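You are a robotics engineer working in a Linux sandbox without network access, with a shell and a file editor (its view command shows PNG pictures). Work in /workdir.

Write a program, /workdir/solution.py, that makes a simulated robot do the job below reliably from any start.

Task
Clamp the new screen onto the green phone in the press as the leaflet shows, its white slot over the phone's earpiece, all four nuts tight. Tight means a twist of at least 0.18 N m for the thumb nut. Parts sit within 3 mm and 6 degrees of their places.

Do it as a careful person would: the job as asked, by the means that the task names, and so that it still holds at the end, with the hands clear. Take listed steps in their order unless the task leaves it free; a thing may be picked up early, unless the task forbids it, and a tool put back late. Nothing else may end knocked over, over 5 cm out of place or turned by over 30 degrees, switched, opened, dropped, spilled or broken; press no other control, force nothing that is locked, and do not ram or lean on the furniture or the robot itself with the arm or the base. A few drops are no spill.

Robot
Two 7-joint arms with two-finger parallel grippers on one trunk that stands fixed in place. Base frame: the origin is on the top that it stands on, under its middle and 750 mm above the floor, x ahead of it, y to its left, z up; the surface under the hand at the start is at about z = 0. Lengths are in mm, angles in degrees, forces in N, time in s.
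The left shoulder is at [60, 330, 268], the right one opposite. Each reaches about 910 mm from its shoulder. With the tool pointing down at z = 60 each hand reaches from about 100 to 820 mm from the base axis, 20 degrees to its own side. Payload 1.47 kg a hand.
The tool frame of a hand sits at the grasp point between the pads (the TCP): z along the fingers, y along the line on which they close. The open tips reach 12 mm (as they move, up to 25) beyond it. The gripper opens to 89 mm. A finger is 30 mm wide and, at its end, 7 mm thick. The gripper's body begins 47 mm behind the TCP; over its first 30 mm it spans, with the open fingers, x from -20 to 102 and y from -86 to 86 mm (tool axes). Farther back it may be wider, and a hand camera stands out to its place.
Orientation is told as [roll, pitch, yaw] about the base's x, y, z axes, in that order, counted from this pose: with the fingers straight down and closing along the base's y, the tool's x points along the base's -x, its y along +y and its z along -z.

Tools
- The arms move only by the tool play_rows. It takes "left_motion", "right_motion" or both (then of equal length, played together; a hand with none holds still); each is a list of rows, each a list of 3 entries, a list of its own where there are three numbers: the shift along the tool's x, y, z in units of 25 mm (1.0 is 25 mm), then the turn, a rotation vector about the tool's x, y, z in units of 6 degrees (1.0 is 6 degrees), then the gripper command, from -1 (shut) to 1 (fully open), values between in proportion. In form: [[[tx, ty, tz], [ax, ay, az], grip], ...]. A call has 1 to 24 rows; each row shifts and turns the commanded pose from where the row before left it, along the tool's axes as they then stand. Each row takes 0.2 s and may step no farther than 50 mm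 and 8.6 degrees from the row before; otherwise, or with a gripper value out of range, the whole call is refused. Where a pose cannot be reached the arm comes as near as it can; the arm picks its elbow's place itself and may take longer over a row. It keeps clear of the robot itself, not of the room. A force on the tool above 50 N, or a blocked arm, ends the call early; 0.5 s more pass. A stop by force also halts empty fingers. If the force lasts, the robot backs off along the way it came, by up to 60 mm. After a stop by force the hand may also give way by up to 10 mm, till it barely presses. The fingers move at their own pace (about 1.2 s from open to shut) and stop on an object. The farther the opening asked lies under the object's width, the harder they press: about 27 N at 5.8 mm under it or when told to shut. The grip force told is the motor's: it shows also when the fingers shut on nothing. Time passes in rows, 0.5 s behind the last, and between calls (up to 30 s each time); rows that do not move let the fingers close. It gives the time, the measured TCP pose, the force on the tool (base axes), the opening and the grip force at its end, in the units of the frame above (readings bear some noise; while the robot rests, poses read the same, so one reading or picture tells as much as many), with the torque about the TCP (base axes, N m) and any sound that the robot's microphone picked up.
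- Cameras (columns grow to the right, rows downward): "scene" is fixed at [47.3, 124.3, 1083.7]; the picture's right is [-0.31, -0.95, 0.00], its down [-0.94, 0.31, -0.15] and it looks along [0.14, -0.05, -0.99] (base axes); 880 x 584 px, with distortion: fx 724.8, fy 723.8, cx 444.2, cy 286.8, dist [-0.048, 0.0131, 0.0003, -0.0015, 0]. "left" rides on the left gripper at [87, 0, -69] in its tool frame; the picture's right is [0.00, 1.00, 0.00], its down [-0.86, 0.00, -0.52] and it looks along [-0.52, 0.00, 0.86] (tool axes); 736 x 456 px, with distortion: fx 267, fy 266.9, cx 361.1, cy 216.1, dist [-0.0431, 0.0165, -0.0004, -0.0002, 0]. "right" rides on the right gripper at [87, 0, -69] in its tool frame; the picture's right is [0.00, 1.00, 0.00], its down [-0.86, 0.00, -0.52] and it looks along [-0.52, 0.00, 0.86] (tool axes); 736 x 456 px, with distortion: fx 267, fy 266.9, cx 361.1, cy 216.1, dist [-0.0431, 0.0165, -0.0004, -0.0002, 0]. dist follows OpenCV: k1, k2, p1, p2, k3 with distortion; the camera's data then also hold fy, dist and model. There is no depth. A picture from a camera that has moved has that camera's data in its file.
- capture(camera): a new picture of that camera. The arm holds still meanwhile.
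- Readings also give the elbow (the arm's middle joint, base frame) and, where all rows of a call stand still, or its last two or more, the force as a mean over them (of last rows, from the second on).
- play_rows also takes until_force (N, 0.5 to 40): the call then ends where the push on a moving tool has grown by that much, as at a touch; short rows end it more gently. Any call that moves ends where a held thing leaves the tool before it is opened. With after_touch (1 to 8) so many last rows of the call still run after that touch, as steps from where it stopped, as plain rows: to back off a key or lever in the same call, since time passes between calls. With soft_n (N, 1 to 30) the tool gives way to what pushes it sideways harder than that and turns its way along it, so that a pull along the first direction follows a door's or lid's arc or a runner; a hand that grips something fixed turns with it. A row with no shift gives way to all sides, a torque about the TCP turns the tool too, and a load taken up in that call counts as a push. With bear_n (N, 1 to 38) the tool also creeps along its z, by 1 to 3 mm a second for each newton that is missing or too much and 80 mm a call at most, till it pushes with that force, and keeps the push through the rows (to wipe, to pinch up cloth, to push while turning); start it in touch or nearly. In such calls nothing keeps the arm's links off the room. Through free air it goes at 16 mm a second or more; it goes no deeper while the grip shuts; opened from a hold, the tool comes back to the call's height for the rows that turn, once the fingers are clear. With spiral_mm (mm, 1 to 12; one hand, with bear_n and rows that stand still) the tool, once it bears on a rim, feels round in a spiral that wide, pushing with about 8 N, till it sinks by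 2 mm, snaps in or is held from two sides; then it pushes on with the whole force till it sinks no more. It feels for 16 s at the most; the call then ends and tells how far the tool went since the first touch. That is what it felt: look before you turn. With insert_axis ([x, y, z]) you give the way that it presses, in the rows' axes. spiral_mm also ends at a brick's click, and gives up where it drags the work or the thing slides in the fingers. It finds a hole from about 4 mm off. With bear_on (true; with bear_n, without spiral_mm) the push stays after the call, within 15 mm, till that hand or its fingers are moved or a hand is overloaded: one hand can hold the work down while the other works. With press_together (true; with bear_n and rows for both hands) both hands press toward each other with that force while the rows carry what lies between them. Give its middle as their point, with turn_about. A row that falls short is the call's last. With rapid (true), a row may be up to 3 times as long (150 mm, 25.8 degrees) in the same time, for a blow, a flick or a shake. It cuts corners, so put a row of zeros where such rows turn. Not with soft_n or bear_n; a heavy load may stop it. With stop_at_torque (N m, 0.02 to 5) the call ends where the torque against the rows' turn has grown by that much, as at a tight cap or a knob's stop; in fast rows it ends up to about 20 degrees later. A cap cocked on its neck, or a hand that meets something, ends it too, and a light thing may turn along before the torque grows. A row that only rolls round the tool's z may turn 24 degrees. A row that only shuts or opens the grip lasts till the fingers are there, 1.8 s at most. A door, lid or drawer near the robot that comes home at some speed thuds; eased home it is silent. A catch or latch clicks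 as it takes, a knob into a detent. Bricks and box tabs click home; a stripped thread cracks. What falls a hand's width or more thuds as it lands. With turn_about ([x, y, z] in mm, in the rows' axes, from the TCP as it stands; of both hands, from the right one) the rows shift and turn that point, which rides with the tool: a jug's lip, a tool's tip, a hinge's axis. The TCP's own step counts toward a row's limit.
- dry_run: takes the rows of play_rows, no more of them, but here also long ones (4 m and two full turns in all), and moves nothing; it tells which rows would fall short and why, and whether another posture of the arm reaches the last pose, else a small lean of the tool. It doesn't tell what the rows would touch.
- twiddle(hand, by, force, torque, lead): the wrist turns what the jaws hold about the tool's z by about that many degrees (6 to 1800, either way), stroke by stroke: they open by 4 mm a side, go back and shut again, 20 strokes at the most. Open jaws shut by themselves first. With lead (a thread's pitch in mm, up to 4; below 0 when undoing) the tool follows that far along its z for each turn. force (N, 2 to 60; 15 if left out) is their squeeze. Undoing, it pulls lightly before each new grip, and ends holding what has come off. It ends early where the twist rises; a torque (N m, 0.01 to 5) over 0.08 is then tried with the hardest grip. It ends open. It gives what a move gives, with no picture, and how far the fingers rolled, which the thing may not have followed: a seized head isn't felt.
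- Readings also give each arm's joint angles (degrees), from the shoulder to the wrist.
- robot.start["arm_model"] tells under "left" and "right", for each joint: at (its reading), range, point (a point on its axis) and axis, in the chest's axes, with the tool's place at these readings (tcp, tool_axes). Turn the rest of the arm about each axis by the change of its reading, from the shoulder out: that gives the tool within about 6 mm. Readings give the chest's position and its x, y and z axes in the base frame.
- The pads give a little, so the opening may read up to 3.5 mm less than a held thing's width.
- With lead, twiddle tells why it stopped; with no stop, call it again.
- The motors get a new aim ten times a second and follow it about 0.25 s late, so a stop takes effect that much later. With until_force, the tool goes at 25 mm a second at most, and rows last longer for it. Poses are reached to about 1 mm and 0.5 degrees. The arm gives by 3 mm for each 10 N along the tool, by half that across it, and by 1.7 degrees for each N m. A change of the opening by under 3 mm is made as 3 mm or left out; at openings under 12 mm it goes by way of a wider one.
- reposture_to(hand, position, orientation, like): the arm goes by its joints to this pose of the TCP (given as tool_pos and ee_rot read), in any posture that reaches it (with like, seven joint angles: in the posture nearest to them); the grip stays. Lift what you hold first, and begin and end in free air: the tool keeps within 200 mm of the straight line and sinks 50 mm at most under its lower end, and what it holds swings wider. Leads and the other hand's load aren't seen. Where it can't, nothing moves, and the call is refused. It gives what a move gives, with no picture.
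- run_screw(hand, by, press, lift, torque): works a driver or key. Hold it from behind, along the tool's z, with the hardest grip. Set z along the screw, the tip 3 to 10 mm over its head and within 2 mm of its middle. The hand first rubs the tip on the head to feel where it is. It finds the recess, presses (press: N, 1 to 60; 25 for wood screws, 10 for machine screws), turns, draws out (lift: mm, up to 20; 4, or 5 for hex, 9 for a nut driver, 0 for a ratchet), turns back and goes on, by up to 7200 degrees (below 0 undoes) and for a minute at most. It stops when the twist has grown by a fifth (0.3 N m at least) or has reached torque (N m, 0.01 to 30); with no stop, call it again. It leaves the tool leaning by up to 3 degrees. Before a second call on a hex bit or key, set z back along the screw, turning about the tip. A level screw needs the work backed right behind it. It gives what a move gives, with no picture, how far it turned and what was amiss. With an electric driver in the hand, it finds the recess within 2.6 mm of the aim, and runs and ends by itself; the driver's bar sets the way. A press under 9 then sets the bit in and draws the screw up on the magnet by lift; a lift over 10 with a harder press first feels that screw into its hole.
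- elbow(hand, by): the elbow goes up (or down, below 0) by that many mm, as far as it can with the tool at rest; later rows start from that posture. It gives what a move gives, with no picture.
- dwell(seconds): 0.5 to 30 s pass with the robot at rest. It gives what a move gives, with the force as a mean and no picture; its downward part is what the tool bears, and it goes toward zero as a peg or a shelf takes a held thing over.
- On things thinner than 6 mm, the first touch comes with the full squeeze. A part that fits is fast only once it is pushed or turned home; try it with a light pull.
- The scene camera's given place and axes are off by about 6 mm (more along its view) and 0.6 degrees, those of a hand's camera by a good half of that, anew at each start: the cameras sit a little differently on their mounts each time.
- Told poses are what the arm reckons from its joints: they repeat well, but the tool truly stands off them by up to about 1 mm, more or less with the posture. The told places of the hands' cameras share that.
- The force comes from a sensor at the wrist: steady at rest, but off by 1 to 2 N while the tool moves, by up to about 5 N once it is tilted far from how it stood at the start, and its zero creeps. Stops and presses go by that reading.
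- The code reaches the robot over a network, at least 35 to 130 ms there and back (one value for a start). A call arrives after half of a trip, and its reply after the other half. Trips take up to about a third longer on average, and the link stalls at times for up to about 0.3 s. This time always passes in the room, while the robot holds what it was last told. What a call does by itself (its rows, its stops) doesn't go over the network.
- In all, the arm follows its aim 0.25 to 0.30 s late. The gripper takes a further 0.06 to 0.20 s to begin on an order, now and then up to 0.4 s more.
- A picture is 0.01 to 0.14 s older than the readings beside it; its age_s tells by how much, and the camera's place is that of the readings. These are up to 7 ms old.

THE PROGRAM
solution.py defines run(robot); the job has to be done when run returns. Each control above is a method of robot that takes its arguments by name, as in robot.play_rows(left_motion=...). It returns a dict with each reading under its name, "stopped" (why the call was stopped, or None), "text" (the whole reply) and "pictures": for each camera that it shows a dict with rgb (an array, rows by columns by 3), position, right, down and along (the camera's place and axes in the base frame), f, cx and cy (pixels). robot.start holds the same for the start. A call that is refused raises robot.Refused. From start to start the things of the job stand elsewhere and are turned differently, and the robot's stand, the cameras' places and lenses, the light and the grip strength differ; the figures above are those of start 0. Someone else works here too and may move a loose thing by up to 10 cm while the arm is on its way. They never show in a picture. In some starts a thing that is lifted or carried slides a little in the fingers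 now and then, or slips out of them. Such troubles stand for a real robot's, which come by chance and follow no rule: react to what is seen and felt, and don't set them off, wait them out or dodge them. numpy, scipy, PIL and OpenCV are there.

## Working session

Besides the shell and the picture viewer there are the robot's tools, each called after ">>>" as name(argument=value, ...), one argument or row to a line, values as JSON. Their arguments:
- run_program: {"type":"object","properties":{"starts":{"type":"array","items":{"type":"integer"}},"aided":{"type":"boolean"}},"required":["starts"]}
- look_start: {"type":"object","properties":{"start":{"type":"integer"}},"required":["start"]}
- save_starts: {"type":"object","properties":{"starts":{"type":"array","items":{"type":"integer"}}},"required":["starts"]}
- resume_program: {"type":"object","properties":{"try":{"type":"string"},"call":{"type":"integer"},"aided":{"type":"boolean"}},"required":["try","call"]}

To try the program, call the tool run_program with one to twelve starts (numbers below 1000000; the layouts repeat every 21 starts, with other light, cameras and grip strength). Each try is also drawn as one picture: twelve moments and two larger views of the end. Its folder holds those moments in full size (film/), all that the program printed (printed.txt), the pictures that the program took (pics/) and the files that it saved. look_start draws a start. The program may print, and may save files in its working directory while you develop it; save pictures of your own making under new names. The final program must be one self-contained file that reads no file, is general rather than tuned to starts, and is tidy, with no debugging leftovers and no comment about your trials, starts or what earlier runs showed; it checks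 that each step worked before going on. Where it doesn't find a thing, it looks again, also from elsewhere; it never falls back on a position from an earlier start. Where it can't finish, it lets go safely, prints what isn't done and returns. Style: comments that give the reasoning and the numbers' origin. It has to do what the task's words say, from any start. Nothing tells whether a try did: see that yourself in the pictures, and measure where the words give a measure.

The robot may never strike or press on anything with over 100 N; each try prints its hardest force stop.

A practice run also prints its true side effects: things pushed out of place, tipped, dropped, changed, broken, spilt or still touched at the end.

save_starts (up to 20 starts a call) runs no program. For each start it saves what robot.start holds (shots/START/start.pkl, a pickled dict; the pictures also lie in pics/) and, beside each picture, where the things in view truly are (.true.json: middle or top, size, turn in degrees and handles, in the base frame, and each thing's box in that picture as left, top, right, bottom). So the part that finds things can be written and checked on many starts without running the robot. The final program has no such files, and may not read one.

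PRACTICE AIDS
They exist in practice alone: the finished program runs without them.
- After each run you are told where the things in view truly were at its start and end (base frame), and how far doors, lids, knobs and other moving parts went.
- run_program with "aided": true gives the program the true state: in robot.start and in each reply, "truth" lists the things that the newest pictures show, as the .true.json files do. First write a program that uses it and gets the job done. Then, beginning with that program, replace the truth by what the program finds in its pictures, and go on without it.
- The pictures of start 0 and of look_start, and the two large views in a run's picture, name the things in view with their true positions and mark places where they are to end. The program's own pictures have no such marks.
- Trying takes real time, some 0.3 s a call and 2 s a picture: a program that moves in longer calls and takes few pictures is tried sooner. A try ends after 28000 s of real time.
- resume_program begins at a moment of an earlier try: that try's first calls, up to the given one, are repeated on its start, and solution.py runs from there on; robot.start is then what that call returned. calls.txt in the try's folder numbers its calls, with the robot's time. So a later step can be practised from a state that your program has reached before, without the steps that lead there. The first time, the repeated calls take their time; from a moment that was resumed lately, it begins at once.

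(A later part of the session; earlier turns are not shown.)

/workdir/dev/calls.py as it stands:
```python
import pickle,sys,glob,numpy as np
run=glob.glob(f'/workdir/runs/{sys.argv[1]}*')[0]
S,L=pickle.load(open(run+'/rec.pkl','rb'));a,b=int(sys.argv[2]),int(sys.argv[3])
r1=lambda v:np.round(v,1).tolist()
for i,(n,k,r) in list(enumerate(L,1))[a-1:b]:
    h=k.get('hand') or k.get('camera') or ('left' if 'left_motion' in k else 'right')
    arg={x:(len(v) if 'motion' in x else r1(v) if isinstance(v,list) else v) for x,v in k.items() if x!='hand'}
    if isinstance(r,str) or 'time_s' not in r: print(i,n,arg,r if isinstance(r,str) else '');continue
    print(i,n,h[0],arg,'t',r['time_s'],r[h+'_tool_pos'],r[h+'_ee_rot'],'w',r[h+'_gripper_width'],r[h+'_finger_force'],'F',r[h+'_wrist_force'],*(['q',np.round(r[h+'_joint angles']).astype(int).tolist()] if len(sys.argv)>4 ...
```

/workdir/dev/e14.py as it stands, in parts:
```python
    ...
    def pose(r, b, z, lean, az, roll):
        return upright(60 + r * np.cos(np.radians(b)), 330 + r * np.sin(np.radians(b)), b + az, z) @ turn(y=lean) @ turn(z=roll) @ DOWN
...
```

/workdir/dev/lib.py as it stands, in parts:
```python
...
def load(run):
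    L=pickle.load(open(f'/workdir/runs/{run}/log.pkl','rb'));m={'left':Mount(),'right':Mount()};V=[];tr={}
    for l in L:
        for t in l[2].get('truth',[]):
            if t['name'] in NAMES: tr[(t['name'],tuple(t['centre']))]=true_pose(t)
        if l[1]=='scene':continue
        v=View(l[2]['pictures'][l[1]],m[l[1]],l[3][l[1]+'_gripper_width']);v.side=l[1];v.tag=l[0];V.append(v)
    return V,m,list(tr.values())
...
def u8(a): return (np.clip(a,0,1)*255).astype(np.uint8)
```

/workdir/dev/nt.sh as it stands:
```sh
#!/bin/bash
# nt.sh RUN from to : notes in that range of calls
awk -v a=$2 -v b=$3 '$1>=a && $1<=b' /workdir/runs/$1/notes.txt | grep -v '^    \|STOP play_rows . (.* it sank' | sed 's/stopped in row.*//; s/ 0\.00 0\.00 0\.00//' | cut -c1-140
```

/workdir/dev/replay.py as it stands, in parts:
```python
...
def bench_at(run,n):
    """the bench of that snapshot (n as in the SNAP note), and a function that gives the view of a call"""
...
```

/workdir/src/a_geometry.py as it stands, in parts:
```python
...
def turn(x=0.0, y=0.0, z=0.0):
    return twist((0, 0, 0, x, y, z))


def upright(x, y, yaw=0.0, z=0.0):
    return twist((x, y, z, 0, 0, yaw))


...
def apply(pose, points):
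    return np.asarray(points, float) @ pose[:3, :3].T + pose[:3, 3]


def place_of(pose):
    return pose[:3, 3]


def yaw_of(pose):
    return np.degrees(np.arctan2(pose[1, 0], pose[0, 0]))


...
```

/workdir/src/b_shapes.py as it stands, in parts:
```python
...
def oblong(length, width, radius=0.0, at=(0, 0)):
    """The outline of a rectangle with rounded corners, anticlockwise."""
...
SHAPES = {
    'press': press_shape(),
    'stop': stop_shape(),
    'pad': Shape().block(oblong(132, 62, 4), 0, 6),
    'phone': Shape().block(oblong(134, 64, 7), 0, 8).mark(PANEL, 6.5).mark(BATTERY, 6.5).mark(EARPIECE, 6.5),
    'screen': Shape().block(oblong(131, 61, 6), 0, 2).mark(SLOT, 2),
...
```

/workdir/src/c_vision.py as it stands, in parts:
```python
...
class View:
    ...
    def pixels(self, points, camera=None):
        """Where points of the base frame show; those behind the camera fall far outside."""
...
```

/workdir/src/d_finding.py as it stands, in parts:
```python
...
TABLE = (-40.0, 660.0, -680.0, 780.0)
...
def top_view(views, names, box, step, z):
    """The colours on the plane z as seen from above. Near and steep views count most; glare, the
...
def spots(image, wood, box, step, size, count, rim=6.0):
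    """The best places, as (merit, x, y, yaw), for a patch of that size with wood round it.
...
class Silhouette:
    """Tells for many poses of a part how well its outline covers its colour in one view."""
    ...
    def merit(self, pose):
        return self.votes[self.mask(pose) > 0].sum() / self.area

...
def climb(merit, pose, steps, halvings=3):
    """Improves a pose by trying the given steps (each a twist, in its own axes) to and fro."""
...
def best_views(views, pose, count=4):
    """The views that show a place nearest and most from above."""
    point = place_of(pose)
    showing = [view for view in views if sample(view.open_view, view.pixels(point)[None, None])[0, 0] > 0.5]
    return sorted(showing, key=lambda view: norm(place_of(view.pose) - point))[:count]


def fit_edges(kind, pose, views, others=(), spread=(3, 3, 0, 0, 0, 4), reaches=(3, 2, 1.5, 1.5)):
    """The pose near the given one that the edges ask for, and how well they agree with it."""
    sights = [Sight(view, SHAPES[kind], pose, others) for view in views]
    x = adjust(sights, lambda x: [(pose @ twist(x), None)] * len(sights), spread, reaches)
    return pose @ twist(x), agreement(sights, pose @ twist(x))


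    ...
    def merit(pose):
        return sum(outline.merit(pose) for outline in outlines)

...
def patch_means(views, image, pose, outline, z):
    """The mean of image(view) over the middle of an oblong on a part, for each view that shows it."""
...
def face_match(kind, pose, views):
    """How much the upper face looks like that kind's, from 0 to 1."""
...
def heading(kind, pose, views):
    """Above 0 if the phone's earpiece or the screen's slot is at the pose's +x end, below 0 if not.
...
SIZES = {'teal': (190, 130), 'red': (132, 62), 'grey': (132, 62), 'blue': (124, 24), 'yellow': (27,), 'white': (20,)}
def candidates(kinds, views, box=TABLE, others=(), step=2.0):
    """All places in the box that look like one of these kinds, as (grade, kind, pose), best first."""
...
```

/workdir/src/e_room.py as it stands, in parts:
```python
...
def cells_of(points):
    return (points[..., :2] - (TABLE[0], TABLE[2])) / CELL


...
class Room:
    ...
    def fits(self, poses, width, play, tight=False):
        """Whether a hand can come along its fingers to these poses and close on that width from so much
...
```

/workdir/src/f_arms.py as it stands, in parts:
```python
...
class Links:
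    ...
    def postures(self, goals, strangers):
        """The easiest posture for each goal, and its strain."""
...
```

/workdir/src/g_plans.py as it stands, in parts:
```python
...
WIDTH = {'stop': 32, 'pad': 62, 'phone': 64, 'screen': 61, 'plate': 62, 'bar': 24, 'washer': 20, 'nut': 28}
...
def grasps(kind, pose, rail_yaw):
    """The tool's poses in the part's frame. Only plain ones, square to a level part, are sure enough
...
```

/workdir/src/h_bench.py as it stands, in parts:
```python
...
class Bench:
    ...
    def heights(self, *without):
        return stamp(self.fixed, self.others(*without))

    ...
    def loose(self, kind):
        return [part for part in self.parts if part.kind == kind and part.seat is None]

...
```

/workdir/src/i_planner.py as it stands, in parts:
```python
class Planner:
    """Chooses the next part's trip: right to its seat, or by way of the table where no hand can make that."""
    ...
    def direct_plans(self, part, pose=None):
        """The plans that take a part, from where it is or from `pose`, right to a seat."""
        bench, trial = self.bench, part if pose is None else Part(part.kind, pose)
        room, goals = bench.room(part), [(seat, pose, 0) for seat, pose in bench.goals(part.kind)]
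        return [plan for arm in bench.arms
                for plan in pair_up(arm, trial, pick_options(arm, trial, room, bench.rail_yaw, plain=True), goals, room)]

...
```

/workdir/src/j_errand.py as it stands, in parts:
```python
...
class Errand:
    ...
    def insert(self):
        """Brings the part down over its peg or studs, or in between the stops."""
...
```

>>> resume_program(
  try="027_start133",
  call=23,
)

```text
start 133: the program ran to its end; ended at 97 s after 179 calls; force stops 0; side effects: none; picture: runs/031_start133/film.png
truly, at the start (base frame, mm): press base middle [357.0, 399.0, 32.0], turned -91.0 degrees; corner stop middle [285.0, 196.0, 10.0], turned 84.0 degrees; corner stop middle [222.0, 364.0, 10.0], turned 11.0 degrees; corner stop middle [230.0, 453.0, 10.0], turned 69.0 degrees; corner stop middle [437.0, 175.0, 10.0], turned -150.0 degrees; silicone pad middle [557.0, 59.0, 3.0], turned -66.0 degrees; screenless phone middle [113.0, 584.0, 4.0], turned -168.0 degrees; new screen middle [354.0, 580.0, 13.0], turned -90.0 degrees; press plate middle [454.0, 583.0, 5.0], turned -94.0 degrees; clamp bar middle [474.0, 383.0, 6.0], turned -172.0 degrees; clamp bar middle [150.0, 337.0, 6.0], turned 170.0 degrees; thick washer middle [242.0, 103.0, 12.0], turned -90.0 degrees; thick washer middle [292.0, 103.0, 12.0], turned -90.0 degrees; thick washer middle [342.0, 103.0, 12.0], turned -90.0 degrees; thick washer middle [392.0, 103.0, 12.0], turned -90.0 degrees; thumb nut middle [65.0, 106.0, 8.0], turned -40.0 degrees
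truly, at the end (base frame, mm): press base middle [357.0, 399.0, 32.0], turned -91.0 degrees; corner stop middle [285.0, 196.0, 10.0], turned 84.0 degrees; corner stop middle [222.0, 364.0, 10.0], turned 11.0 degrees; corner stop middle [230.0, 453.0, 10.0], turned 69.0 degrees; corner stop middle [437.0, 175.0, 10.0], turned -150.0 degrees; silicone pad middle [557.0, 59.0, 3.0], turned -66.0 degrees; screenless phone middle [113.0, 584.0, 4.0], turned -168.0 degrees; new screen middle [354.0, 580.0, 13.0], turned -90.0 degrees; press plate middle [454.0, 583.0, 5.0], turned -94.0 degrees; clamp bar middle [474.0, 383.0, 6.0], turned -172.0 degrees; clamp bar middle [150.0, 337.0, 6.0], turned 170.0 degrees; thick washer middle [242.0, 103.0, 12.0], turned -90.0 degrees; thick washer middle [292.0, 103.0, 12.0], turned -90.0 degrees; thick washer middle [342.0, 103.0, 12.0], turned -90.0 degrees; thick washer middle [392.0, 103.0, 12.0], turned -90.0 degrees; thumb nut middle [65.0, 106.0, 8.0], turned -40.0 degrees
```

```bash
cd /workdir; cat runs/031*/printed.txt; python3 - <<'E'
import pickle,re,numpy as np,collections
out=pickle.load(open('runs/031_start133/out.pkl','rb'))
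D=collections.defaultdict(list)
for lean,roll,w,az,z,t in out:
    m=re.search(r'row (\d+): (.*?); short by ([\d.]+) mm',t)
    D[lean,roll,w].append(f"{az}/{z}:"+(f"{50+float(m.group(3)):.0f}{'' if m.group(1)=='3' or az=='other' else '!'+m.group(1)}{'' if 'body' in m.group(2) else 'j'}" if m else 'ok'))
for k,v in D.items(): print(k,' '.join(v))
E
```

```text
(30, 180, 89) 0/20:82 0/35:90 0/60:90 -20/20:96 -20/35:107 -20/60:107 -45/20:120 -45/35:129 -45/60:130 -70/20:139 -70/35:142 -70/60:142 other/35:90
(30, 180, 44) 0/20:93 0/35:100 0/60:107 -20/20:99 -20/35:108 -20/60:116 -45/20:111 -45/35:119 -45/60:123 -70/20:130 -70/35:130 -70/60:123 other/35:100
(30, 180, 0) 0/20:96 0/35:104 0/60:111 -20/20:96 -20/35:105 -20/60:111 -45/20:97j -45/35:102 -45/60:107 -70/20:120j -70/35:120j -70/60:113 other/35:104
(15, 180, 89) 0/20:111j 0/35:111j 0/60:105 -20/20:111j -20/35:111j -20/60:108 -45/20:123j -45/35:128 -45/60:145j -70/20:148j -70/35:157 -70/60:142 other/35:111j
(15, 180, 44) 0/20:111j 0/35:111j 0/60:107 -20/20:123 -20/35:111j -20/60:111 -45/20:123j -45/35:128 -45/60:120 -70/20:148j -70/35:157 -70/60:129 other/35:111j
(15, 180, 0) 0/20:111j 0/35:111j 0/60:107 -20/20:123 -20/35:111j -20/60:108 -45/20:123j -45/35:128 -45/60:108j -70/20:148j -70/35:157 -70/60:124j other/35:111j
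(45, 0, 89) 0/20:97 0/35:94 0/60:90 -20/20:99 -20/35:105 -20/60:105 -45/20:117 -45/35:129 -45/60:129 -70/20:136 -70/35:148 -70/60:143 other/35:94
(45, 0, 44) 0/20:97 0/35:105 0/60:110 -20/20:99 -20/35:111 -20/60:117 -45/20:116 -45/35:120 -45/60:123 -70/20:136 -70/35:148 -70/60:143 other/35:105
(45, 0, 0) 0/20:97 0/35:108 0/60:113 -20/20:99 -20/35:110 -20/60:113 -45/20:99 -45/35:111 -45/60:108 -70/20:136 -70/35:148 -70/60:143 other/35:108
(60, 0, 89) 0/20:79 0/35:88 0/60:88 -20/20:93 -20/35:105 -20/60:105 -45/20:117 -45/35:128 -45/60:128 -70/20:134 -70/35:140 -70/60:140 other/35:88
(60, 0, 44) 0/20:91 0/35:111 0/60:111 -20/20:99 -20/35:119 -20/60:119 -45/20:110 -45/35:125 -45/60:125 -70/20:116 -70/35:125 -70/60:125 other/35:111
(60, 0, 0) 0/20:94 0/35:114 0/60:114 -20/20:96 -20/35:114 -20/60:114 -45/20:96 -45/35:108 -45/60:108 -70/20:104 -70/35:103 -70/60:103 other/35:114
```

```bash
cd /workdir
python3 dev/calls.py 027_start138 770 783 q | cut -c1-260; echo; python3 dev/calls.py 027_start131 285 312 q | cut -c1-250
```

```text
770 play_rows l {'left_motion': 8, 'until_force': 6} t 2023.1 [192.2, -67.4, 86.7] [-0.1, -0.4, 54.2] w 40.9 0.1 F [-0.2, -1.0, -0.4] q [61, 4, 11, 138, -2, 38, -53] 
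771 twiddle l {'by': 1440.0, 'lead': 1.25, 'torque': 0.25} t 2035.5 [193.0, -68.1, 87.2] [0.1, -0.2, 48.3] w 40.9 0.1 F [-0.2, -0.8, -0.4] q [60, 4, 12, 138, -2, 38, -59] the twist at the wrist rose to the torque asked for
772 play_rows l {'left_motion': 2} t 2036.5 [192.8, -68.4, 127.1] [0.0, -0.2, 48.3] w 40.9 0.0 F [0.0, -1.0, -0.5] q [59, -1, 12, 136, 0, 45, -60] 
773 capture {'camera': 'left'} 
774 reposture_to {'position': [182.6, -163.8, 126.8], 'orientation': [0.0, 0.0, 54.4], 'like': [74.7, 13.9, 1.5, 117.0, -0.5, 49.1, -49.1]} it found no way there; nothing moved
775 play_rows l {'left_motion': 1} t 2037.5 [193.2, -68.3, 169.5] [0.1, -0.2, 48.3] w 40.9 0.1 F [-0.5, -0.9, -0.9] q [59, -5, 12, 133, 1, 52, -61] 
776 reposture_to {'position': [182.6, -163.8, 126.8], 'orientation': [0.0, 0.0, 54.4], 'like': [74.7, 13.9, 1.5, 117.0, -0.5, 49.1, -49.1]} it found no way there; nothing moved
777 reposture_to l {'position': [279.2, 67.9, 339.6], 'orientation': [0.1, -0.2, 48.3], 'like': [48.9, -26.8, 0.9, 124.0, 0.2, 82.9, -81.9]} t 2038.9 [278.9, 67.8, 339.3] [0.1, -0.1, 48.2] w 40.9 0.0 F [-0.4, -1.3, -0.5] q [50, -26, 0, 124, 0, 83, -82] 
778 reposture_to l {'position': [279.2, 67.9, 339.6], 'orientation': [0.0, 0.0, 54.4], 'like': [62.1, -27.3, -9.3, 124.1, -4.3, 82.9, -71.2]} t 2040.0 [279.4, 68.1, 339.4] [0.1, 0.0, 54.5] w 40.9 0.0 F [-0.1, -0.9, -0.6] q [61, -27, -8, 124, -4, 83, -72] 
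779 reposture_to {'position': [182.6, -163.8, 126.8], 'orientation': [0.0, 0.0, 54.4], 'like': [74.7, 13.9, 1.5, 117.0, -0.5, 49.1, -49.1]} it found no way there; nothing moved
780 reposture_to l {'position': [279.4, 68.1, 339.6], 'orientation': [0.1, -0.0, 54.5], 'like': [60.6, -27.1, -8.2, 124.0, -3.7, 83.0, -71.6]} t 2040.8 [279.2, 67.8, 339.4] [0.1, 0.0, 54.4] w 40.9 0.1 F [0.0, -1.0, -1.1] q [61, -27, -8, 124, -4, 83, -72] 
781 reposture_to l {'position': [279.2, 67.9, 339.6], 'orientation': [0.0, 0.0, 54.4], 'like': [62.1, -27.3, -9.3, 124.1, -4.3, 82.9, -71.2]} t 2041.7 [279.2, 67.8, 339.4] [0.1, 0.0, 54.4] w 40.9 0.1 F [-0.5, -0.7, -0.7] q [61, -27, -8, 124, -4, 83, -72] 
782 reposture_to {'position': [182.6, -163.8, 239.6], 'orientation': [0.0, 0.0, 54.4], 'like': [74.5, 6.6, 1.7, 107.0, -0.2, 66.4, -49.3]} it found no way there; nothing moved

285 play_rows l {'left_motion': 1} t 410.6 [357.0, 334.4, 64.4] [-0.3, 0.3, -179.6] w 34.3 0.0 F [0.3, 0.3, -0.4] q [17, -15, -20, 163, -11, 31, 7] 
286 play_rows l {'left_motion': 3} t 411.9 [356.6, 334.6, 140.0] [-0.3, 0.3, -179.6] w 34.3 0.0 F [0.3, 0.2, -0.5] q [16, -29, -17, 158, -11, 50, 8] 
287 capture {'camera': 'left'} 
288 reposture_to l {'position': [320.6, 699.3, 339.9], 'orientation': [-0.0, -0.0, -124.9], 'like': [-54.9, -5.2, 0.0, 104.3, -0.0, 80.9, 0.1]} t 415.1 [320.0, 699.9, 339.8] [-0.1, 0.0, -125.0] w 34.3 0.1 F [0.3, 0.2, -0.2] q [-55, -5, 0, 104, 0, 81,
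289 play_rows r {'right_motion': 1} t 416.7 [320.2, -699.1, 340.0] [-0.1, 0.1, 125.3] w 36.0 0.0 F [-0.2, -0.2, -0.6] q [-48, -5, -7, 104, 0, 81, 0] 
290 reposture_to r {'position': [254.8, -607.4, 340.4], 'orientation': [-0.2, 0.1, 125.1], 'like': [-47.4, -27.1, -5.9, 124.2, -2.5, 82.8, 2.6]} t 418.1 [254.6, -607.0, 340.2] [-0.1, 0.1, 125.3] w 36.0 0.0 F [-0.1, -0.3, -0.6] q [-47, -27, -6, 124, -
291 reposture_to r {'position': [398.0, -343.9, 340.1], 'orientation': [-7.5, 1.2, -94.3], 'like': [12.2, -21.1, -12.5, 117.8, -2.7, 90.2, -84.8]} t 420.6 [398.5, -342.9, 339.8] [-7.4, 1.0, -94.2] w 36.0 0.0 F [0.1, -0.1, -0.3] q [12, -21, -12, 118, 
292 reposture_to r {'position': [278.6, -69.0, 340.4], 'orientation': [0.0, 15.1, 45.8], 'like': [71.6, -14.8, -19.1, 111.3, -2.8, 97.7, -172.0]} t 423.1 [279.1, -68.6, 339.8] [0.1, 15.2, 45.7] w 36.0 0.0 F [0.0, -0.4, -0.8] q [69, -14, -17, 111, -2,
293 reposture_to {'position': [194.8, 242.2, 110.4], 'orientation': [0.0, 15.1, 45.8], 'like': [66.0, 40.9, 11.5, 77.5, -0.1, 75.3, -150.1]} it found no way there; nothing moved
294 reposture_to {'position': [194.8, 242.2, 110.4], 'orientation': [0.0, 15.1, 45.8], 'like': [66.0, 40.9, 11.5, 77.6, -0.1, 75.2, -150.1]} it found no way there; nothing moved
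295 reposture_to r {'position': [278.7, -69.1, 340.4], 'orientation': [0.1, 15.2, 45.7], 'like': [71.6, -14.7, -19.2, 111.1, -2.7, 97.8, -172.0]} t 424.1 [279.1, -68.8, 339.9] [0.0, 15.2, 45.7] w 36.0 0.1 F [-0.2, -0.2, -0.2] q [69, -14, -17, 111, -2
296 reposture_to r {'position': [278.6, -69.0, 340.4], 'orientation': [0.0, 15.1, 45.8], 'like': [71.6, -14.8, -19.1, 111.3, -2.8, 97.7, -172.0]} t 424.9 [279.1, -68.8, 340.0] [0.0, 15.2, 45.7] w 36.0 0.0 F [0.0, -0.2, -0.4] q [69, -14, -17, 111, -2,
297 reposture_to {'position': [194.8, 242.2, 110.4], 'orientation': [0.0, 15.1, 45.8], 'like': [66.0, 40.9, 11.5, 77.5, -0.1, 75.3, -150.1]} it found no way there; nothing moved
298 reposture_to r {'position': [278.8, -69.2, 340.4], 'orientation': [0.0, 15.2, 45.7], 'like': [71.5, -14.7, -19.1, 111.1, -2.7, 97.8, -172.0]} t 425.8 [279.1, -68.8, 340.0] [0.0, 15.2, 45.7] w 36.0 0.0 F [-0.2, -0.2, -0.3] q [69, -14, -17, 111, -2
299 reposture_to r {'position': [278.6, -69.0, 340.4], 'orientation': [0.0, 15.1, 45.8], 'like': [71.6, -14.8, -19.1, 111.3, -2.8, 97.7, -172.0]} t 426.6 [279.1, -68.8, 340.0] [0.0, 15.2, 45.7] w 36.0 0.1 F [-0.1, -0.1, -0.6] q [69, -14, -17, 111, -2
300 reposture_to {'position': [194.8, 242.2, 240.4], 'orientation': [0.0, 15.1, 45.8], 'like': [66.3, 37.6, 12.5, 61.5, 0.2, 94.4, -148.6]} it found no way there; nothing moved
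301 reposture_to {'position': [193.8, 242.6, 110.5], 'orientation': [0.0, -14.9, -134.2], 'like': [74.6, 40.4, -0.9, 77.5, 7.8, 75.6, 25.3]} it found no way there; nothing moved
302 reposture_to {'position': [193.8, 242.6, 110.5], 'orientation': [0.0, -14.9, -134.2], 'like': [74.6, 40.4, -0.9, 77.5, 7.8, 75.6, 25.3]} it found no way there; nothing moved
303 reposture_to r {'position': [278.8, -69.2, 340.4], 'orientation': [0.0, 15.2, 45.7], 'like': [71.5, -14.7, -19.1, 111.1, -2.7, 97.8, -172.0]} t 428.3 [279.1, -68.8, 340.0] [0.0, 15.2, 45.7] w 36.0 0.1 F [0.0, -0.2, -0.5] q [69, -14, -17, 111, -2,
304 reposture_to r {'position': [277.6, -68.5, 340.5], 'orientation': [0.0, -14.9, -134.2], 'like': [62.6, -14.2, -11.4, 111.4, -1.2, 97.5, 6.2]} t 432.6 [277.8, -68.8, 339.9] [0.0, -14.7, -134.2] w 36.0 0.0 F [-0.3, -0.4, -0.5] q [57, -14, -7, 111, 
305 reposture_to {'position': [193.8, 242.6, 110.5], 'orientation': [0.0, -14.9, -134.2], 'like': [74.6, 40.4, -0.9, 77.4, 7.8, 75.6, 25.3]} it found no way there; nothing moved
306 reposture_to r {'position': [277.8, -68.7, 340.5], 'orientation': [-0.0, -14.7, -134.2], 'like': [57.1, -14.2, -6.7, 111.5, -0.4, 97.3, 5.0]} t 433.6 [277.6, -68.8, 339.9] [0.0, -14.7, -134.2] w 36.0 0.0 F [-0.1, -0.2, -0.4] q [57, -14, -7, 112, 
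307 reposture_to r {'position': [277.6, -68.5, 340.5], 'orientation': [0.0, -14.9, -134.2], 'like': [62.6, -14.2, -11.4, 111.4, -1.2, 97.5, 6.2]} t 434.4 [277.6, -68.8, 339.9] [0.0, -14.8, -134.2] w 36.0 0.1 F [-0.1, -0.3, -0.2] q [57, -14, -7, 112, 
308 reposture_to {'position': [193.8, 242.6, 240.5], 'orientation': [0.0, -14.9, -134.2], 'like': [74.3, 37.1, -1.0, 61.4, 7.6, 94.8, 27.5]} it found no way there; nothing moved
309 reposture_to r {'position': [201.8, 249.3, 110.4], 'orientation': [0.0, 15.1, 45.8], 'like': [65.6, 43.0, 11.9, 74.1, -0.8, 76.7, -150.1]} t 440.1 [201.8, 250.0, 110.4] [-0.1, 15.1, 45.7] w 36.0 0.1 F [0.0, -0.2, -0.7] q [64, 44, 14, 73, -2, 77, 
310 play_rows r {'right_motion': 1} t 441.0 [201.9, 248.5, 102.2] [0.2, 14.9, 45.7] w 36.0 0.0 F [-0.2, -0.5, -0.5] q [64, 44, 14, 75, -2, 75, -149] 
311 capture {'camera': 'right'} 
312 dry_run {'right_motion': 9} 
```

```bash
cd /workdir; python3 dev/calls.py 027_start139 333 350 q | cut -c1-200; echo; python3 dev/calls.py 027_start144 411 416 q | cut -c1-200; python3 - <<'E'
import pickle
S,L=pickle.load(open('/workdir/runs/027_start139/rec.pkl','rb'))
print(L[340][2]['text'][-600:]); print(L[340][2].keys())
import numpy as np
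for k,v in S['arm_model']['left'].items(): print(k,np.round(v,2).tolist())
E
```

```text
333 play_rows r {'right_motion': 17} t 519.4 [267.1, 325.2, 97.5] [0.0, 0.2, 9.5] w 19.9 20.5 F [-0.1, 0.1, -0.6] q [69, 53, 6, 60, -5, 68, -115] 
334 capture {'camera': 'right'} 
335 play_rows r {'right_motion': 1} t 520.5 [268.6, 325.7, 93.8] [-0.4, -0.1, 8.9] w 19.9 20.2 F [0.1, 0.1, 1.0] q [69, 54, 6, 59, -6, 68, -114] 
336 capture {'camera': 'right'} 
337 play_rows r {'right_motion': 1} t 521.6 [268.2, 324.8, 89.5] [-0.4, -0.1, 8.9] w 19.9 20.0 F [0.1, 0.1, 0.1] q [69, 54, 6, 59, -6, 68, -114] 
338 play_rows r {'right_motion': 9, 'until_force': 2} t 524.1 [268.2, 324.9, 83.1] [-0.4, -0.1, 8.9] w 19.9 20.4 F [0.1, 0.2, 0.3] q [69, 54, 6, 60, -6, 67, -114] 
339 play_rows r {'right_motion': 5, 'until_force': 4} t 525.8 [268.2, 324.8, 76.4] [-0.4, -0.1, 8.9] w 19.9 20.2 F [0.2, 0.4, 0.6] q [69, 55, 6, 60, -6, 66, -114] 
340 play_rows r {'right_motion': 1} t 527.0 [268.3, 324.6, 76.2] [-0.1, -0.1, 8.9] w 30.0 0.0 F [-0.1, 0.4, 0.2] q [69, 54, 6, 61, -6, 65, -114] 
341 play_rows r {'right_motion': 3} t 528.3 [267.9, 324.2, 142.8] [-0.1, -0.1, 9.0] w 30.0 0.2 F [-0.1, 0.1, 0.3] q [69, 51, 7, 56, -6, 74, -114] 
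342 play_rows r {'right_motion': 1} t 529.1 [268.0, 324.2, 142.9] [-0.1, -0.1, 8.9] w 30.0 0.1 F [0.1, 0.2, 0.3] q [69, 51, 7, 56, -6, 74, -114] 
343 play_rows r {'right_motion': 3} t 530.0 [268.0, 324.2, 142.9] [-0.1, -0.1, 8.9] w 30.0 0.0 F [0.0, 0.5, 0.4] q [69, 51, 7, 56, -6, 74, -114] 
344 play_rows r {'right_motion': 1} t 532.5 [268.0, 324.2, 142.9] [-0.1, -0.1, 9.0] w 88.3 0.0 F [0.0, 0.3, 0.3] q [69, 51, 7, 56, -6, 74, -114] 
345 reposture_to {'position': [267.5, 325.2, 150.6], 'orientation': [-0.1, -0.0, 29.9], 'like': [71.9, 50.8, 1.0, 54.5, -0.8, 74.7, -137.3]} it found no way there; nothing moved
346 play_rows r {'right_motion': 1} t 533.5 [268.0, 324.2, 142.9] [-0.1, -0.1, 9.0] w 88.3 0.0 F [-0.1, 0.5, 0.2] q [69, 51, 7, 56, -6, 74, -114] 
347 reposture_to {'position': [267.5, 325.2, 150.6], 'orientation': [-0.1, -0.0, 29.9], 'like': [71.9, 50.8, 1.0, 54.5, -0.8, 74.7, -137.3]} it found no way there; nothing moved
348 reposture_to r {'position': [278.7, -69.1, 340.6], 'orientation': [-0.1, -0.1, 9.0], 'like': [49.5, -26.9, 0.4, 124.2, 0.1, 82.7, -139.2]} t 536.0 [278.6, -70.1, 340.8] [0.1, -0.2, 8.8] w 88.3 0.1
349 reposture_to r {'position': [278.5, -69.2, 340.6], 'orientation': [-0.1, -0.0, 29.9], 'like': [58.9, -27.1, -6.8, 124.1, -3.1, 82.8, -156.8]} t 537.1 [278.2, -68.8, 340.9] [0.0, -0.2, 30.1] w 88.3
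350 reposture_to {'position': [267.5, 325.2, 150.6], 'orientation': [-0.1, -0.0, 29.9], 'like': [71.9, 50.8, 1.0, 54.5, -0.8, 74.7, -137.3]} it found no way there; nothing moved

411 play_rows r {'right_motion': 2, 'bear_n': 3, 'spiral_mm': 2} t 581.5 [251.2, 339.7, 75.6] [0.2, 0.1, 27.9] w 19.9 28.4 F [-0.1, 0.4, 1.0] q [64, 58, 19, 55, -17, 68, -127] stopped in row 2 (right 
412 play_rows r {'right_motion': 1} t 582.7 [251.1, 339.7, 75.4] [0.2, 0.1, 27.9] w 30.0 0.1 F [-0.2, 0.4, 0.1] q [64, 58, 19, 55, -17, 68, -127] 
413 play_rows r {'right_motion': 3} t 584.0 [249.9, 339.9, 135.7] [0.2, 0.1, 28.0] w 30.0 0.2 F [0.2, 0.1, 0.2] q [65, 56, 20, 50, -17, 76, -128] 
414 play_rows r {'right_motion': 1} t 584.8 [250.4, 339.9, 136.0] [0.2, 0.1, 27.9] w 30.0 0.1 F [-0.2, 0.3, 0.2] q [65, 56, 20, 50, -17, 76, -128] 
415 play_rows r {'right_motion': 3} t 585.6 [250.4, 339.9, 136.0] [0.2, 0.1, 27.9] w 30.0 0.0 F [-0.2, 0.2, -0.1] q [65, 56, 20, 50, -17, 76, -128] 
416 play_rows r {'right_motion': 1} t 588.0 [250.4, 339.9, 135.9] [0.2, 0.1, 27.9] w 88.8 0.1 F [0.0, 0.3, 0.0] q [65, 56, 20, 50, -17, 76, -128] 
.0, 564.9]
right_tool_pos: [267.9, 324.2, 142.8]
right_ee_rot: [-0.1, -0.1, 9.0]
right_wrist_force: [-0.1, 0.1, 0.3]
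right_torque: [-0.03, -0.04, 0.0]
right_gripper_width: 30.0
right_finger_force: 0.2
right_joint angles: [68.8, 51.0, 7.1, 55.7, -5.9, 73.7, -114.1]
right_elbow: [147.9, -85.1, 412.0]
right hand out of reach, approached as far as the arm can: row 3 (row 3: the arm would meet the other arm; short by 8.0 mm and 0.0 degrees)
right joints allow a turn about the tool's z of: [300.0, 0.0]
chest position: [0.1, -0.1, 268.0]
chest axes: [[1.0, 0.0, 0.0], [0.0, 1.0, 0.0], [0.0, 0.0, 1.0]]
dict_keys(['stopped', 'text', 'time_s', 'left_tool_pos', 'left_ee_rot', 'left_wrist_force', 'left_torque', 'left_gripper_width', 'left_finger_force', 'left_joint angles', 'left_elbow', 'right_tool_pos', 'right_ee_rot', 'right_wrist_force', 'right_torque', 'right_gripper_width', 'right_finger_force', 'right_joint angles', 'right_elbow', 'right hand out of reach, approached as far as the arm can', "right joints allow a turn about the tool's z of", 'chest position', 'chest axes', 'truth', 'pictures'])
at [-42.24, -24.13, 19.1, 124.02, 7.83, 79.01, 153.77]
range [[-175.0, 175.0], [-116.0, 118.0], [-175.0, 175.0], [-3.0, 181.0], [-175.0, 175.0], [-95.0, 178.0], [-175.0, 175.0]]
point [[60.0, 330.0, 0.0], [60.0, 330.0, 0.0], [-28.7, 249.5, 267.4], [16.4, 267.2, 287.7], [335.9, 412.6, 297.9], [335.9, 412.6, 297.9], [404.1, 446.2, 200.9]]
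axis [[0.0, 0.0, -1.0], [-0.67, 0.74, 0.0], [0.3, 0.27, -0.91], [-0.41, 0.9, 0.13], [-0.88, -0.43, 0.19], [-0.44, 0.9, 0.0], [-0.0, -0.0, 1.0]]Traceback (most recent call last):
  File "<stdin>", line 5, in <module>
    return _wrapfunc(a, 'round', decimals=decimals, out=out)
    return _wrapit(obj, method, *args, **kwds)
    result = getattr(arr, method)(*args, **kwds)
numpy._core._exceptions._UFuncOutputCastingError: Cannot cast ufunc 'multiply' output from dtype('float64') to dtype('bool') with casting rule 'same_kind'
```

```bash
cd /workdir; grep 'PLAN\|FOUND\|SNAP' runs/027_start141/notes.txt | cut -c1-150 | tail -12; cat > dev/why.py <<'E'
# why.py RUN_startS SNAP kind : the map round the loose parts of that kind, and what fits
from replay import *
b,view,R=bench_at(sys.argv[1],int(sys.argv[2]));kind=sys.argv[3];ims=[]
for part in b.loose(kind):
    room=b.room(part);G=grasps(kind,part.pose,b.rail_yaw)
    tools=np.array([part.pose@g.tool for g in G]);fit=room.fits(tools,WIDTH[kind],2,True)
    o=f'{kind} {part.pose[:3,3]} yaw {yaw_of(part.pose):.0f} grasps {len(G)} fit {fit.sum()}'
    for a in b.arms:
        q,s=a.links.postures(tools,a.strangers);o+=f' | {a.side} reach {np.isfinite(s).sum()} both {(np.isfinite(s)&fit).sum()} best {s[fit].min() if fit.any() else 0:.1f}'
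    print(o,'direct',len(Planner(b).direct_plans(part)))
    H=b.heights(part);c=cells_of(part.pose[:3,3]).astype(int);im=cv2.applyColorMap(u8(np.sqrt(H/265)),cv2.COLORMAP_JET)
    cv2.polylines(im,[cv2.convexHull(cells_of(apply(part.pose,np.concatenate(SHAPES[kind].corners)))[:,::-1].round().astype(np.int32))],True,(255,255,255))
    im=np.pad(im,((100,100),(100,100),(0,0)))[c[0]+15:c[0]+185,c[1]+15:c[1]+185][::-1,::-1]
    ims.append(cv2.resize(im,None,fx=3,fy=3,interpolation=cv2.INTER_NEAREST))
print([(p.kind,p.pose[:3,3].round().tolist(),p.seat) for p in b.parts])
cv2.imwrite('/tmp/v.png',np.hstack(ims))
E
cd dev; python3 why.py 027_start141 234 phone
```

```text
134 SNAP 134
134 PLAN stop left [286 164 0.00] 0 2.0 [36 -9.5 -1.3 168 -0.56 22 -142]
161 SNAP 161
161 PLAN stop left [416 -177 0.00] None 6.1 [52 41 2.9 91 -2.5 48 72]
178 SNAP 178
178 PLAN stop left [390 114 0.00] 3 0.56 [32 8.8 -0.03 145 0.01 26 -12.3]
198 SNAP 198
198 PLAN pad left [468 69 0.00] None 4.2 [33 23 -0.01 125 -0.00 32 123]
214 SNAP 214
214 PLAN pad left [442 136 0.00] 0 0.65 [27 14.8 -0.52 138 0.29 27 -63]
234 SNAP 234
234 NO PLAN phone
[('press', [375.0, 292.0, -0.0], None), ('screen', [354.0, 480.0, 12.0], None), ('plate', [444.0, 513.0, 0.0], None), ('pad', [375.0, 293.0, 14.0], 0), ('stop', [290.0, 283.0, 14.0], 1), ('nut', [451.0, -93.0, 0.0], None), ('nut', [566.0, -40.0, 0.0], None), ('stop', [415.0, 368.0, 14.0], 0), ('stop', [461.0, 301.0, 14.0], 3), ('bar', [177.0, 217.0, 0.0], None), ('bar', [220.0, -105.0, 0.0], None), ('stop', [336.0, 216.0, 14.0], 2), ('washer', [342.0, 2.0, 10.0], None), ('washer', [292.0, 2.0, 10.0], None), ('washer', [242.0, 2.0, 10.0], None), ('washer', [392.0, 2.0, 10.0], None), ('nut', [329.0, -92.0, 0.0], None), ('nut', [295.0, 106.0, 0.0], None)]Traceback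 (most recent call last):
  File "/workdir/dev/why.py", line 16, in <module>
    cv2.imwrite('/tmp/v.png',np.hstack(ims))
                             ~~~~~~~~~^^^^^
    return _nx.concatenate(arrs, 1, dtype=dtype, casting=casting)
           ~~~~~~~~~~~~~~~^^^^^^^^^^^^^^^^^^^^^^^^^^^^^^^^^^^^^^^
ValueError: need at least one array to concatenate
```

View /tmp/v.png

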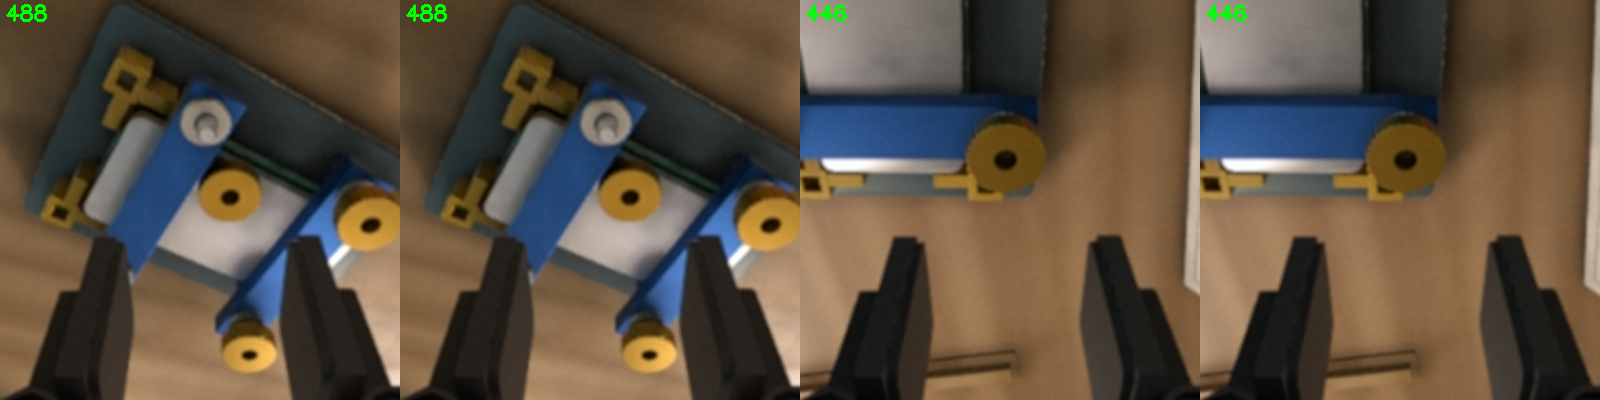

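```bash
cd /workdir; grep 'FOUND\|SNAP' runs/027_start141/notes.txt | cut -c1-150 | head -6; cat > /tmp/a.py <<'E'
import sys;sys.path.insert(0,'/workdir/dev')
from replay import *
run='027_start141'
S=pickle.load(open(f'/workdir/runs/{run}/snaps.pkl','rb'));print(list(S))
for n in list(S)[:3]:
    b,view,R=bench_at(run,n);print(n,[p.pose[:3,3].round() for p in b.loose('phone')])
caps=[i for i,l in enumerate(R.log,1) if l[0]=='capture'];print(caps[:26])
for cs in (caps[:9],[c for c in caps if 38<c<=list(S)[2]]):
    V=[view(i) for i in cs]
    print(cs,[(round(g,2),k,p[:3,3].round().tolist(),round(yaw_of(p))) for g,k,p in candidates(('phone','screen','plate'),V)])
    pose=upright(195,534,0)
    ims=[]
    for v in best_views(V,pose):
        u=v.pixels(place_of(pose)).astype(int);ims.append(cv2.resize(np.pad(v.rgb,((80,80),(80,80),(0,0)))[u[1]+10:u[1]+150,u[0]+10:u[0]+150],(300,300)))
    sheet_=np.hstack(ims) if cs[0]<10 else np.vstack([sheet_,np.hstack(ims)])
cv2.imwrite('/tmp/v.png',sheet_[...,::-1])
E
python3 /tmp/a.py
```

```text
23 FOUND press(375,291,0) plate(444,513,0) screen(354,480,12) pad(468,69,0) stop(180,357,0) nut(451,-93,0) nut(566,-40 19
23 SNAP 23
38 SNAP 38
58 FOUND press(375,291,0) screen(354,480,12) plate(444,513,0) pad(468,69,0) stop(180,357,0) nut(451,-93,0) nut(566,-40 18
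58 SNAP 58
78 SNAP 78
[23, 38, 58, 78, 95, 116, 134, 161, 178, 198, 214, 234]
23 [array([195., 534.,   0.])]
38 [array([195., 534.,   0.])]
58 []
[5, 7, 9, 11, 15, 17, 19, 21, 23, 27, 30, 34, 36, 38, 40, 42, 44, 46, 48, 52, 54, 56, 58, 62, 65, 68]
[5, 7, 9, 11, 15, 17, 19, 21, 23] [(np.float64(0.76), 'plate', [444.0, 513.0, 0.0], 79), (np.float64(0.76), 'screen', [354.0, 480.0, 12.0], -90), (np.float64(0.52), 'phone', [195.0, 534.0, 0.0], 134), (np.float64(0.12), 'plate', [324.0, 257.0, 0.0], 127), (np.float64(0.03), 'plate', [411.0, 313.0, 0.0], 123), (np.float64(0.01), 'plate', [398.0, -463.0, 0.0], 0)]
[40, 42, 44, 46, 48, 52, 54, 56, 58] [(np.float64(0.78), 'screen', [354.0, 480.0, 12.0], -90), (np.float64(0.75), 'plate', [444.0, 513.0, 0.0], 79), (np.float64(0.16), 'plate', [323.0, 256.0, 0.0], 126), (np.float64(0.07), 'plate', [194.0, 532.0, 0.0], 133), (np.float64(0.03), 'plate', [410.0, 312.0, 0.0], 124), (np.float64(0.01), 'screen', [308.0, -231.0, 0.0], 91)]
```

View /tmp/v.png

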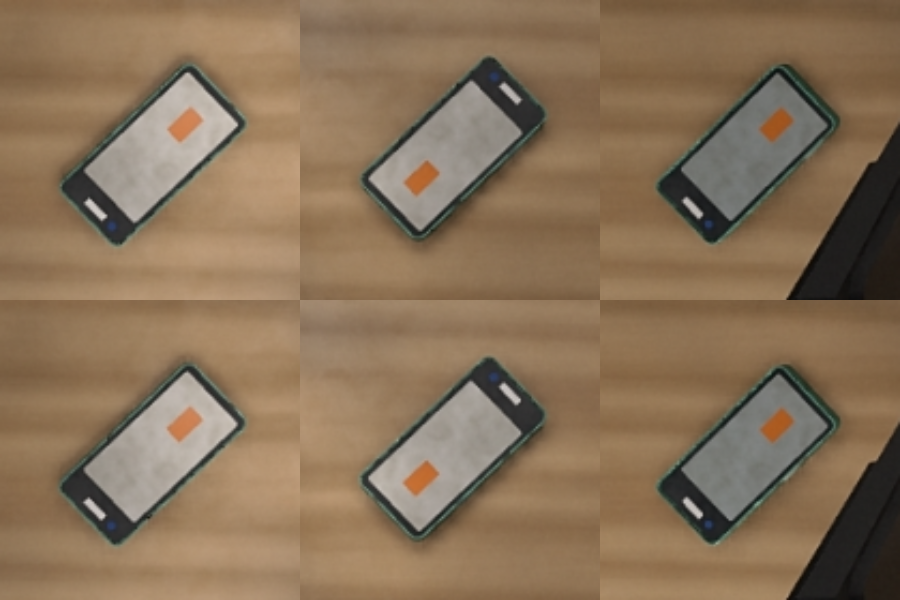

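```bash
cd /workdir; cat > /tmp/a.py <<'E'
import sys;sys.path.insert(0,'/workdir/dev')
from replay import *
run='027_start141'
b,view,R=bench_at(run,58)
for cs in ([5, 7, 9, 11, 15, 17, 19, 21, 23],[40, 42, 44, 46, 48, 52, 54, 56, 58]):
    V=[view(i) for i in cs]
    top=top_view(V,{'grey','wood'},TABLE,2.0,9.0)
    for m,x,y,yaw in spots(top['grey'],top['wood'],TABLE,2.0,SIZES['grey'],6):
        if abs(x-195)+abs(y-534)<30:
            pose=upright(x,y,yaw);views=best_views(V,pose)
            outl=[Silhouette(v,'phone',pose) for v in views]
            p2=climb(lambda p:sum(o.merit(p) for o in outl),pose,[(3,0,0,0,0,0),(0,3,0,0,0,0),(0,0,0,0,0,3)])[1]
            print(x,y,yaw,p2[:3,3],yaw_of(p2),'heading',heading('phone',p2,views))
            for e in (p2,p2@turn(z=180)):
                print([patch_means(views,lambda v:v.light[...,1].copy(),e,oblong(1.5,18,at=(x,0)),8).round(3) for x in (57.8,52,63)])
                p3,a=fit_edges('phone',e,views);print(p3[:3,3],yaw_of(p3),a,face_match('phone',p3,views))
E
python3 /tmp/a.py
```

```text
196.0 534.0 135 [193.88 536.12   0.  ] 135.0 heading 0.30350608
[array([0.26, 0.16, 0.03], dtype=float32), array([0.19, 0.19, 0.41], dtype=float32), array([0.08, 0.05, 0.07], dtype=float32)]
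[195.21 533.77   0.  ] 133.5429486104301 0.7937384898710865 0.8210801
[array([0.49, 0.34, 0.17], dtype=float32), array([0.49, 0.34, 0.17], dtype=float32), array([0.12, 0.11, 0.13], dtype=float32)]
[194.97 534.12   0.  ] -46.06049844442261 0.56353591160221 0.0
196.0 534.0 135 [193.88 536.12   0.  ] 135.0 heading -0.0009993315
[array([0.2 , 0.17, 0.05], dtype=float32), array([0.23, 0.26, 0.44], dtype=float32), array([0.09, 0.07, 0.08], dtype=float32)]
[195.45 533.86   0.  ] 133.51029034355213 0.7937384898710865 0.8297024
[array([0.47, 0.4 , 0.19], dtype=float32), array([0.47, 0.4 , 0.2 ], dtype=float32), array([0.13, 0.15, 0.14], dtype=float32)]
[195.28 534.11   0.  ] -46.06968630011289 0.5948434622467772 0.0
```

```bash
cd /workdir; dev/nt.sh 027_start138 315 334; dev/nt.sh 027_start138 378 387;  dev/nt.sh 027_start138 460 478;  dev/nt.sh 027_start134 116 130; dev/nt.sh 027_start134 516 532;dev/nt.sh 027_start132 378 388;dev/nt.sh 027_start144 327 337
```

```text
315 press [-0.23 0.39 0.25 0.00 0.00 -0.01] 2.1 0.77
315 placed [-0.27 -0.40 -0.25 0.12 0.20 0.12] 0.73
315 follow [-0.27 -0.44 0.13] 0.69
315 SNAP 315
315 PLAN washer left [293 -299 10.0] 1 0.36 [67 53 3.4 70 -3.3 57 71]
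318 follow [-2.4 1.9 0.00] 0.83
321 follow [-0.38 -0.38 0.00] 0.91
323 grip 0.10 [0.20 0.30 0.10]
324 follow [-1.6 -0.88 0.00] 0.72
326 held [-0.34 -0.09 -0.91 0.03 -0.72 -0.01] 0.78
326 press [-0.10 0.53 -0.57 0.00 0.00 -0.09] 1.5 0.73
328 held [-0.33 -0.14 -0.88 0.36 -0.61 -0.01] 0.73
328 press [0.14 0.02 -0.11 0.00 0.00 -0.02] 1.4 0.71
328 miss [0.08 -0.08 18.8 -0.07 -0.14 0.16]
330 down [0.29 -0.16 9.6 -0.07 -0.14 0.06] [0.10 0.10 0.10] 
331 down [0.41 -0.45 9.4 -0.07 -0.14 0.06] [0.10 0.10 -0.30] 
332 down [-0.24 -0.44 9.3 0.03 0.46 0.06] [-0.20 1.1 0.70] 
333 down [-0.18 -0.51 9.1 -0.07 -0.14 0.06] [-0.10 0.60 0.30] 
333 SETBACK the washer does not go down into its place
333 RESCUE at [184 -162 85] [[[242 -297 12.0] -90 0 [10.0 14.0]] [[186 -163 66] -72 4 [63 69]] [[342 -297 12.0] -90 0 [10.0 14.0]] [[392 -29
334 LAY DOWN [280 -124 0.00]
378 FOUND nut(352,-235,0) nut(390,-412,0) nut(293,-65,0) nut(258,-231,0) washer(283,-125,0) washer(394,-299,10) washer( 8
378 SNAP 374
378 PLAN washer right [283 -125 0.00] 2 0.58 [43 -4.3 -0.83 163 -0.19 21 -17.4]
382 follow [0.37 -0.35 0.00] 0.81
385 follow [-0.38 -0.46 0.00] 0.89
387 STOP play_rows 1 (right hand): the held thing left the tool; the commanded pose is now the measured one
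387 grip -10.4 [-0.70 -0.30 4.4]
387 SETBACK the fingers did not get hold of the washer
387 RESCUE at [284 -126 28] [[[242 -297 12.0] -90 0 [10.0 14.0]] [[281 -122 2.0] -71 0 [0.00 4.0]] [[342 -297 12.0] -90 0 [10.0 14.0]] [[392
460 press [-0.17 -0.01 -0.24 0.00 0.00 -0.06] 1.3 0.78
460 placed [0.23 -0.00 -0.17 -0.02 0.03 -0.04] 0.79
460 follow [0.33 0.01 0.00] 0.77
460 SNAP 456
460 PLAN washer left [243 -299 10.0] 3 1.2 [72 49 2.8 77 -2.7 54 75]
463 follow [-2.0 1.2 0.00] 0.81
466 follow [-0.46 0.13 0.00] 0.89
468 grip 0.10 [-0.20 0.30 0.90]
469 follow [-0.01 -0.80 0.00] 0.70
471 held [0.48 -0.15 0.03 -0.05 -0.75 -0.00] 0.35
471 press [-0.45 0.48 0.29 0.00 0.00 -0.16] 1.6 0.77
473 held [0.51 -0.21 0.04 -0.10 -0.72 -0.00] 0.35
473 press [0.13 0.12 -0.03 0.00 0.00 -0.02] 1.5 0.80
473 miss [0.64 0.43 18.5 0.01 -0.13 0.05]
475 down [0.67 0.13 8.9 0.01 -0.13 0.05] [0.10 -0.10 1.1] 
476 down [0.69 -0.06 8.9 0.01 -0.13 0.05] [-0.10 0.30 1.2] 
477 down [0.64 -0.40 8.9 -0.09 0.07 0.05] [0.10 -0.10 1.1] 
478 down [0.70 0.00 8.4 -0.09 0.07 0.05] [0.20 -0.10 0.60] 
478 SETBACK the washer does not go down into its place
478 RESCUE at [114 -59 83] [[[116 -59 66] -74 7 [63 70]] [[193 -67 52] -74 0 [50 54]] [[184 -162 52] -126 0 [50 54]] [[392 -297 12.0] -90 0 
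116 grip -0.10 [-0.70 0.30 0.20]
117 follow [-0.39 -0.39 -0.91] 0.76
120 held [0.03 0.08 0.13 0.31 -0.26 -0.03] 0.86
120 press [0.01 0.06 -0.05 0.00 0.00 -0.05] -0.42 0.78
122 held [0.06 0.05 0.16 0.31 -0.47 0.09] 0.80
122 press [-0.11 -0.10 0.15 0.00 0.00 -0.09] -0.27 0.73
122 miss [-0.12 0.67 18.2 0.22 -0.09 -0.03]
124 down [-0.64 -0.16 10.5 -0.08 0.41 -0.03] [-0.40 0.70 0.30] 
125 STOP play_rows 2 (left hand): the force on the tool passed its limit at 50 N (the readings are from after the stop); the comm
125 spiral [-0.23 -0.98 -3.5 0.32 -0.19 -0.13] 
128 press [0.18 0.91 -0.35 0.00 0.00 -0.26] -0.62 0.83
128 placed [0.04 -0.14 0.07 -0.19 -0.07 -0.18] 0.90
128 SNAP 128
128 PLAN stop left [169 345 0.00] None 4.1 [-45 -18.9 24 173 22 55 3.3]
516 press [0.01 -0.05 -0.09 0.00 0.00 -0.01] 0.41 0.79
516 placed [0.42 -0.11 -0.18 0.05 0.17 0.01] 0.93
516 follow [0.57 -0.13 -0.00] 0.91
516 SNAP 516
516 PLAN nut left [389 -52 0.00] 3 1.3 [51 24 -1.6 121 1.1 35 49]
525 follow [-1.1 -0.67 0.00] 0.37
528 follow [-2.2 1.0 0.00] 0.35
530 grip -1.3 [-0.10 0.20 0.20]
531 follow [0.19 -0.02 0.00] 0.20
531 SETBACK the nut is not where it was
531 RESCUE at [386 -53 29] [[[404 252 63] 50 0 [55 71]]]
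532 LAY DOWN [366 142 0.00]
378 grip 0.00 [-0.40 -0.10 0.00]
379 follow [0.12 0.56 -0.14] 0.69
381 held [0.63 0.02 1.5 -0.03 0.11 -0.11] 0.80
381 press [0.19 0.13 -0.09 0.00 0.00 0.05] 0.18 0.82
383 held [0.61 0.05 1.6 0.07 0.09 -0.11] 0.82
383 press [-0.35 -0.16 0.36 0.00 0.00 -0.02] 0.55 0.78
383 miss [-0.46 0.52 32 -0.20 0.19 -0.29]
385 down [-0.44 -0.28 21 0.30 -0.01 0.21] [-0.60 -0.20 -1.0] None
386 down [-0.44 -0.43 2.3 -0.00 -0.01 0.01] [-0.50 -0.30 0.20] 
387 down [-0.58 -0.25 2.3 -0.00 -0.01 0.01] [-0.50 -0.40 0.20] 
388 down [-0.51 -0.13 2.3 -0.00 -0.01 0.01] [-0.50 -0.40 0.50] 
388 SETBACK the bar does not go down into its place
388 RESCUE at [326 104 69] [[[310 25 44] -102 0 [38 50]] [[327 104 44] -102 0 [38 51]]]
327 grip 0.00 [0.20 -0.10 -0.30]
328 follow [-0.36 -0.14 -0.29] 0.73
330 held [-0.13 0.26 0.82 0.06 0.01 0.05] 0.39
330 press [-0.26 -0.32 0.28 0.00 0.00 0.03] -0.15 0.80
332 held [-0.17 0.30 1.0 0.13 0.40 0.06] 0.45
332 press [-0.04 0.09 -0.10 0.00 0.00 -0.04] -0.24 0.81
332 miss [-0.76 -0.34 30 0.02 -0.01 -0.11]
334 down [-0.26 -0.17 21 0.12 -0.01 -0.11] [0.10 0.10 -0.90] None
335 down [0.23 0.15 3.0 0.12 -0.01 -0.11] [0.50 0.60 0.40] 
336 down [0.43 0.11 3.0 0.02 -0.01 -0.11] [0.40 0.30 0.70] 
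337 down [0.63 0.11 3.0 0.02 -0.01 -0.11] [0.20 0.70 1.0] 
337 SETBACK the bar does not go down into its place
337 RESCUE at [298 337 69] [[[298 339 44] -92 0 [38 50]] [[301 418 44] -92 0 [38 50]]]
```

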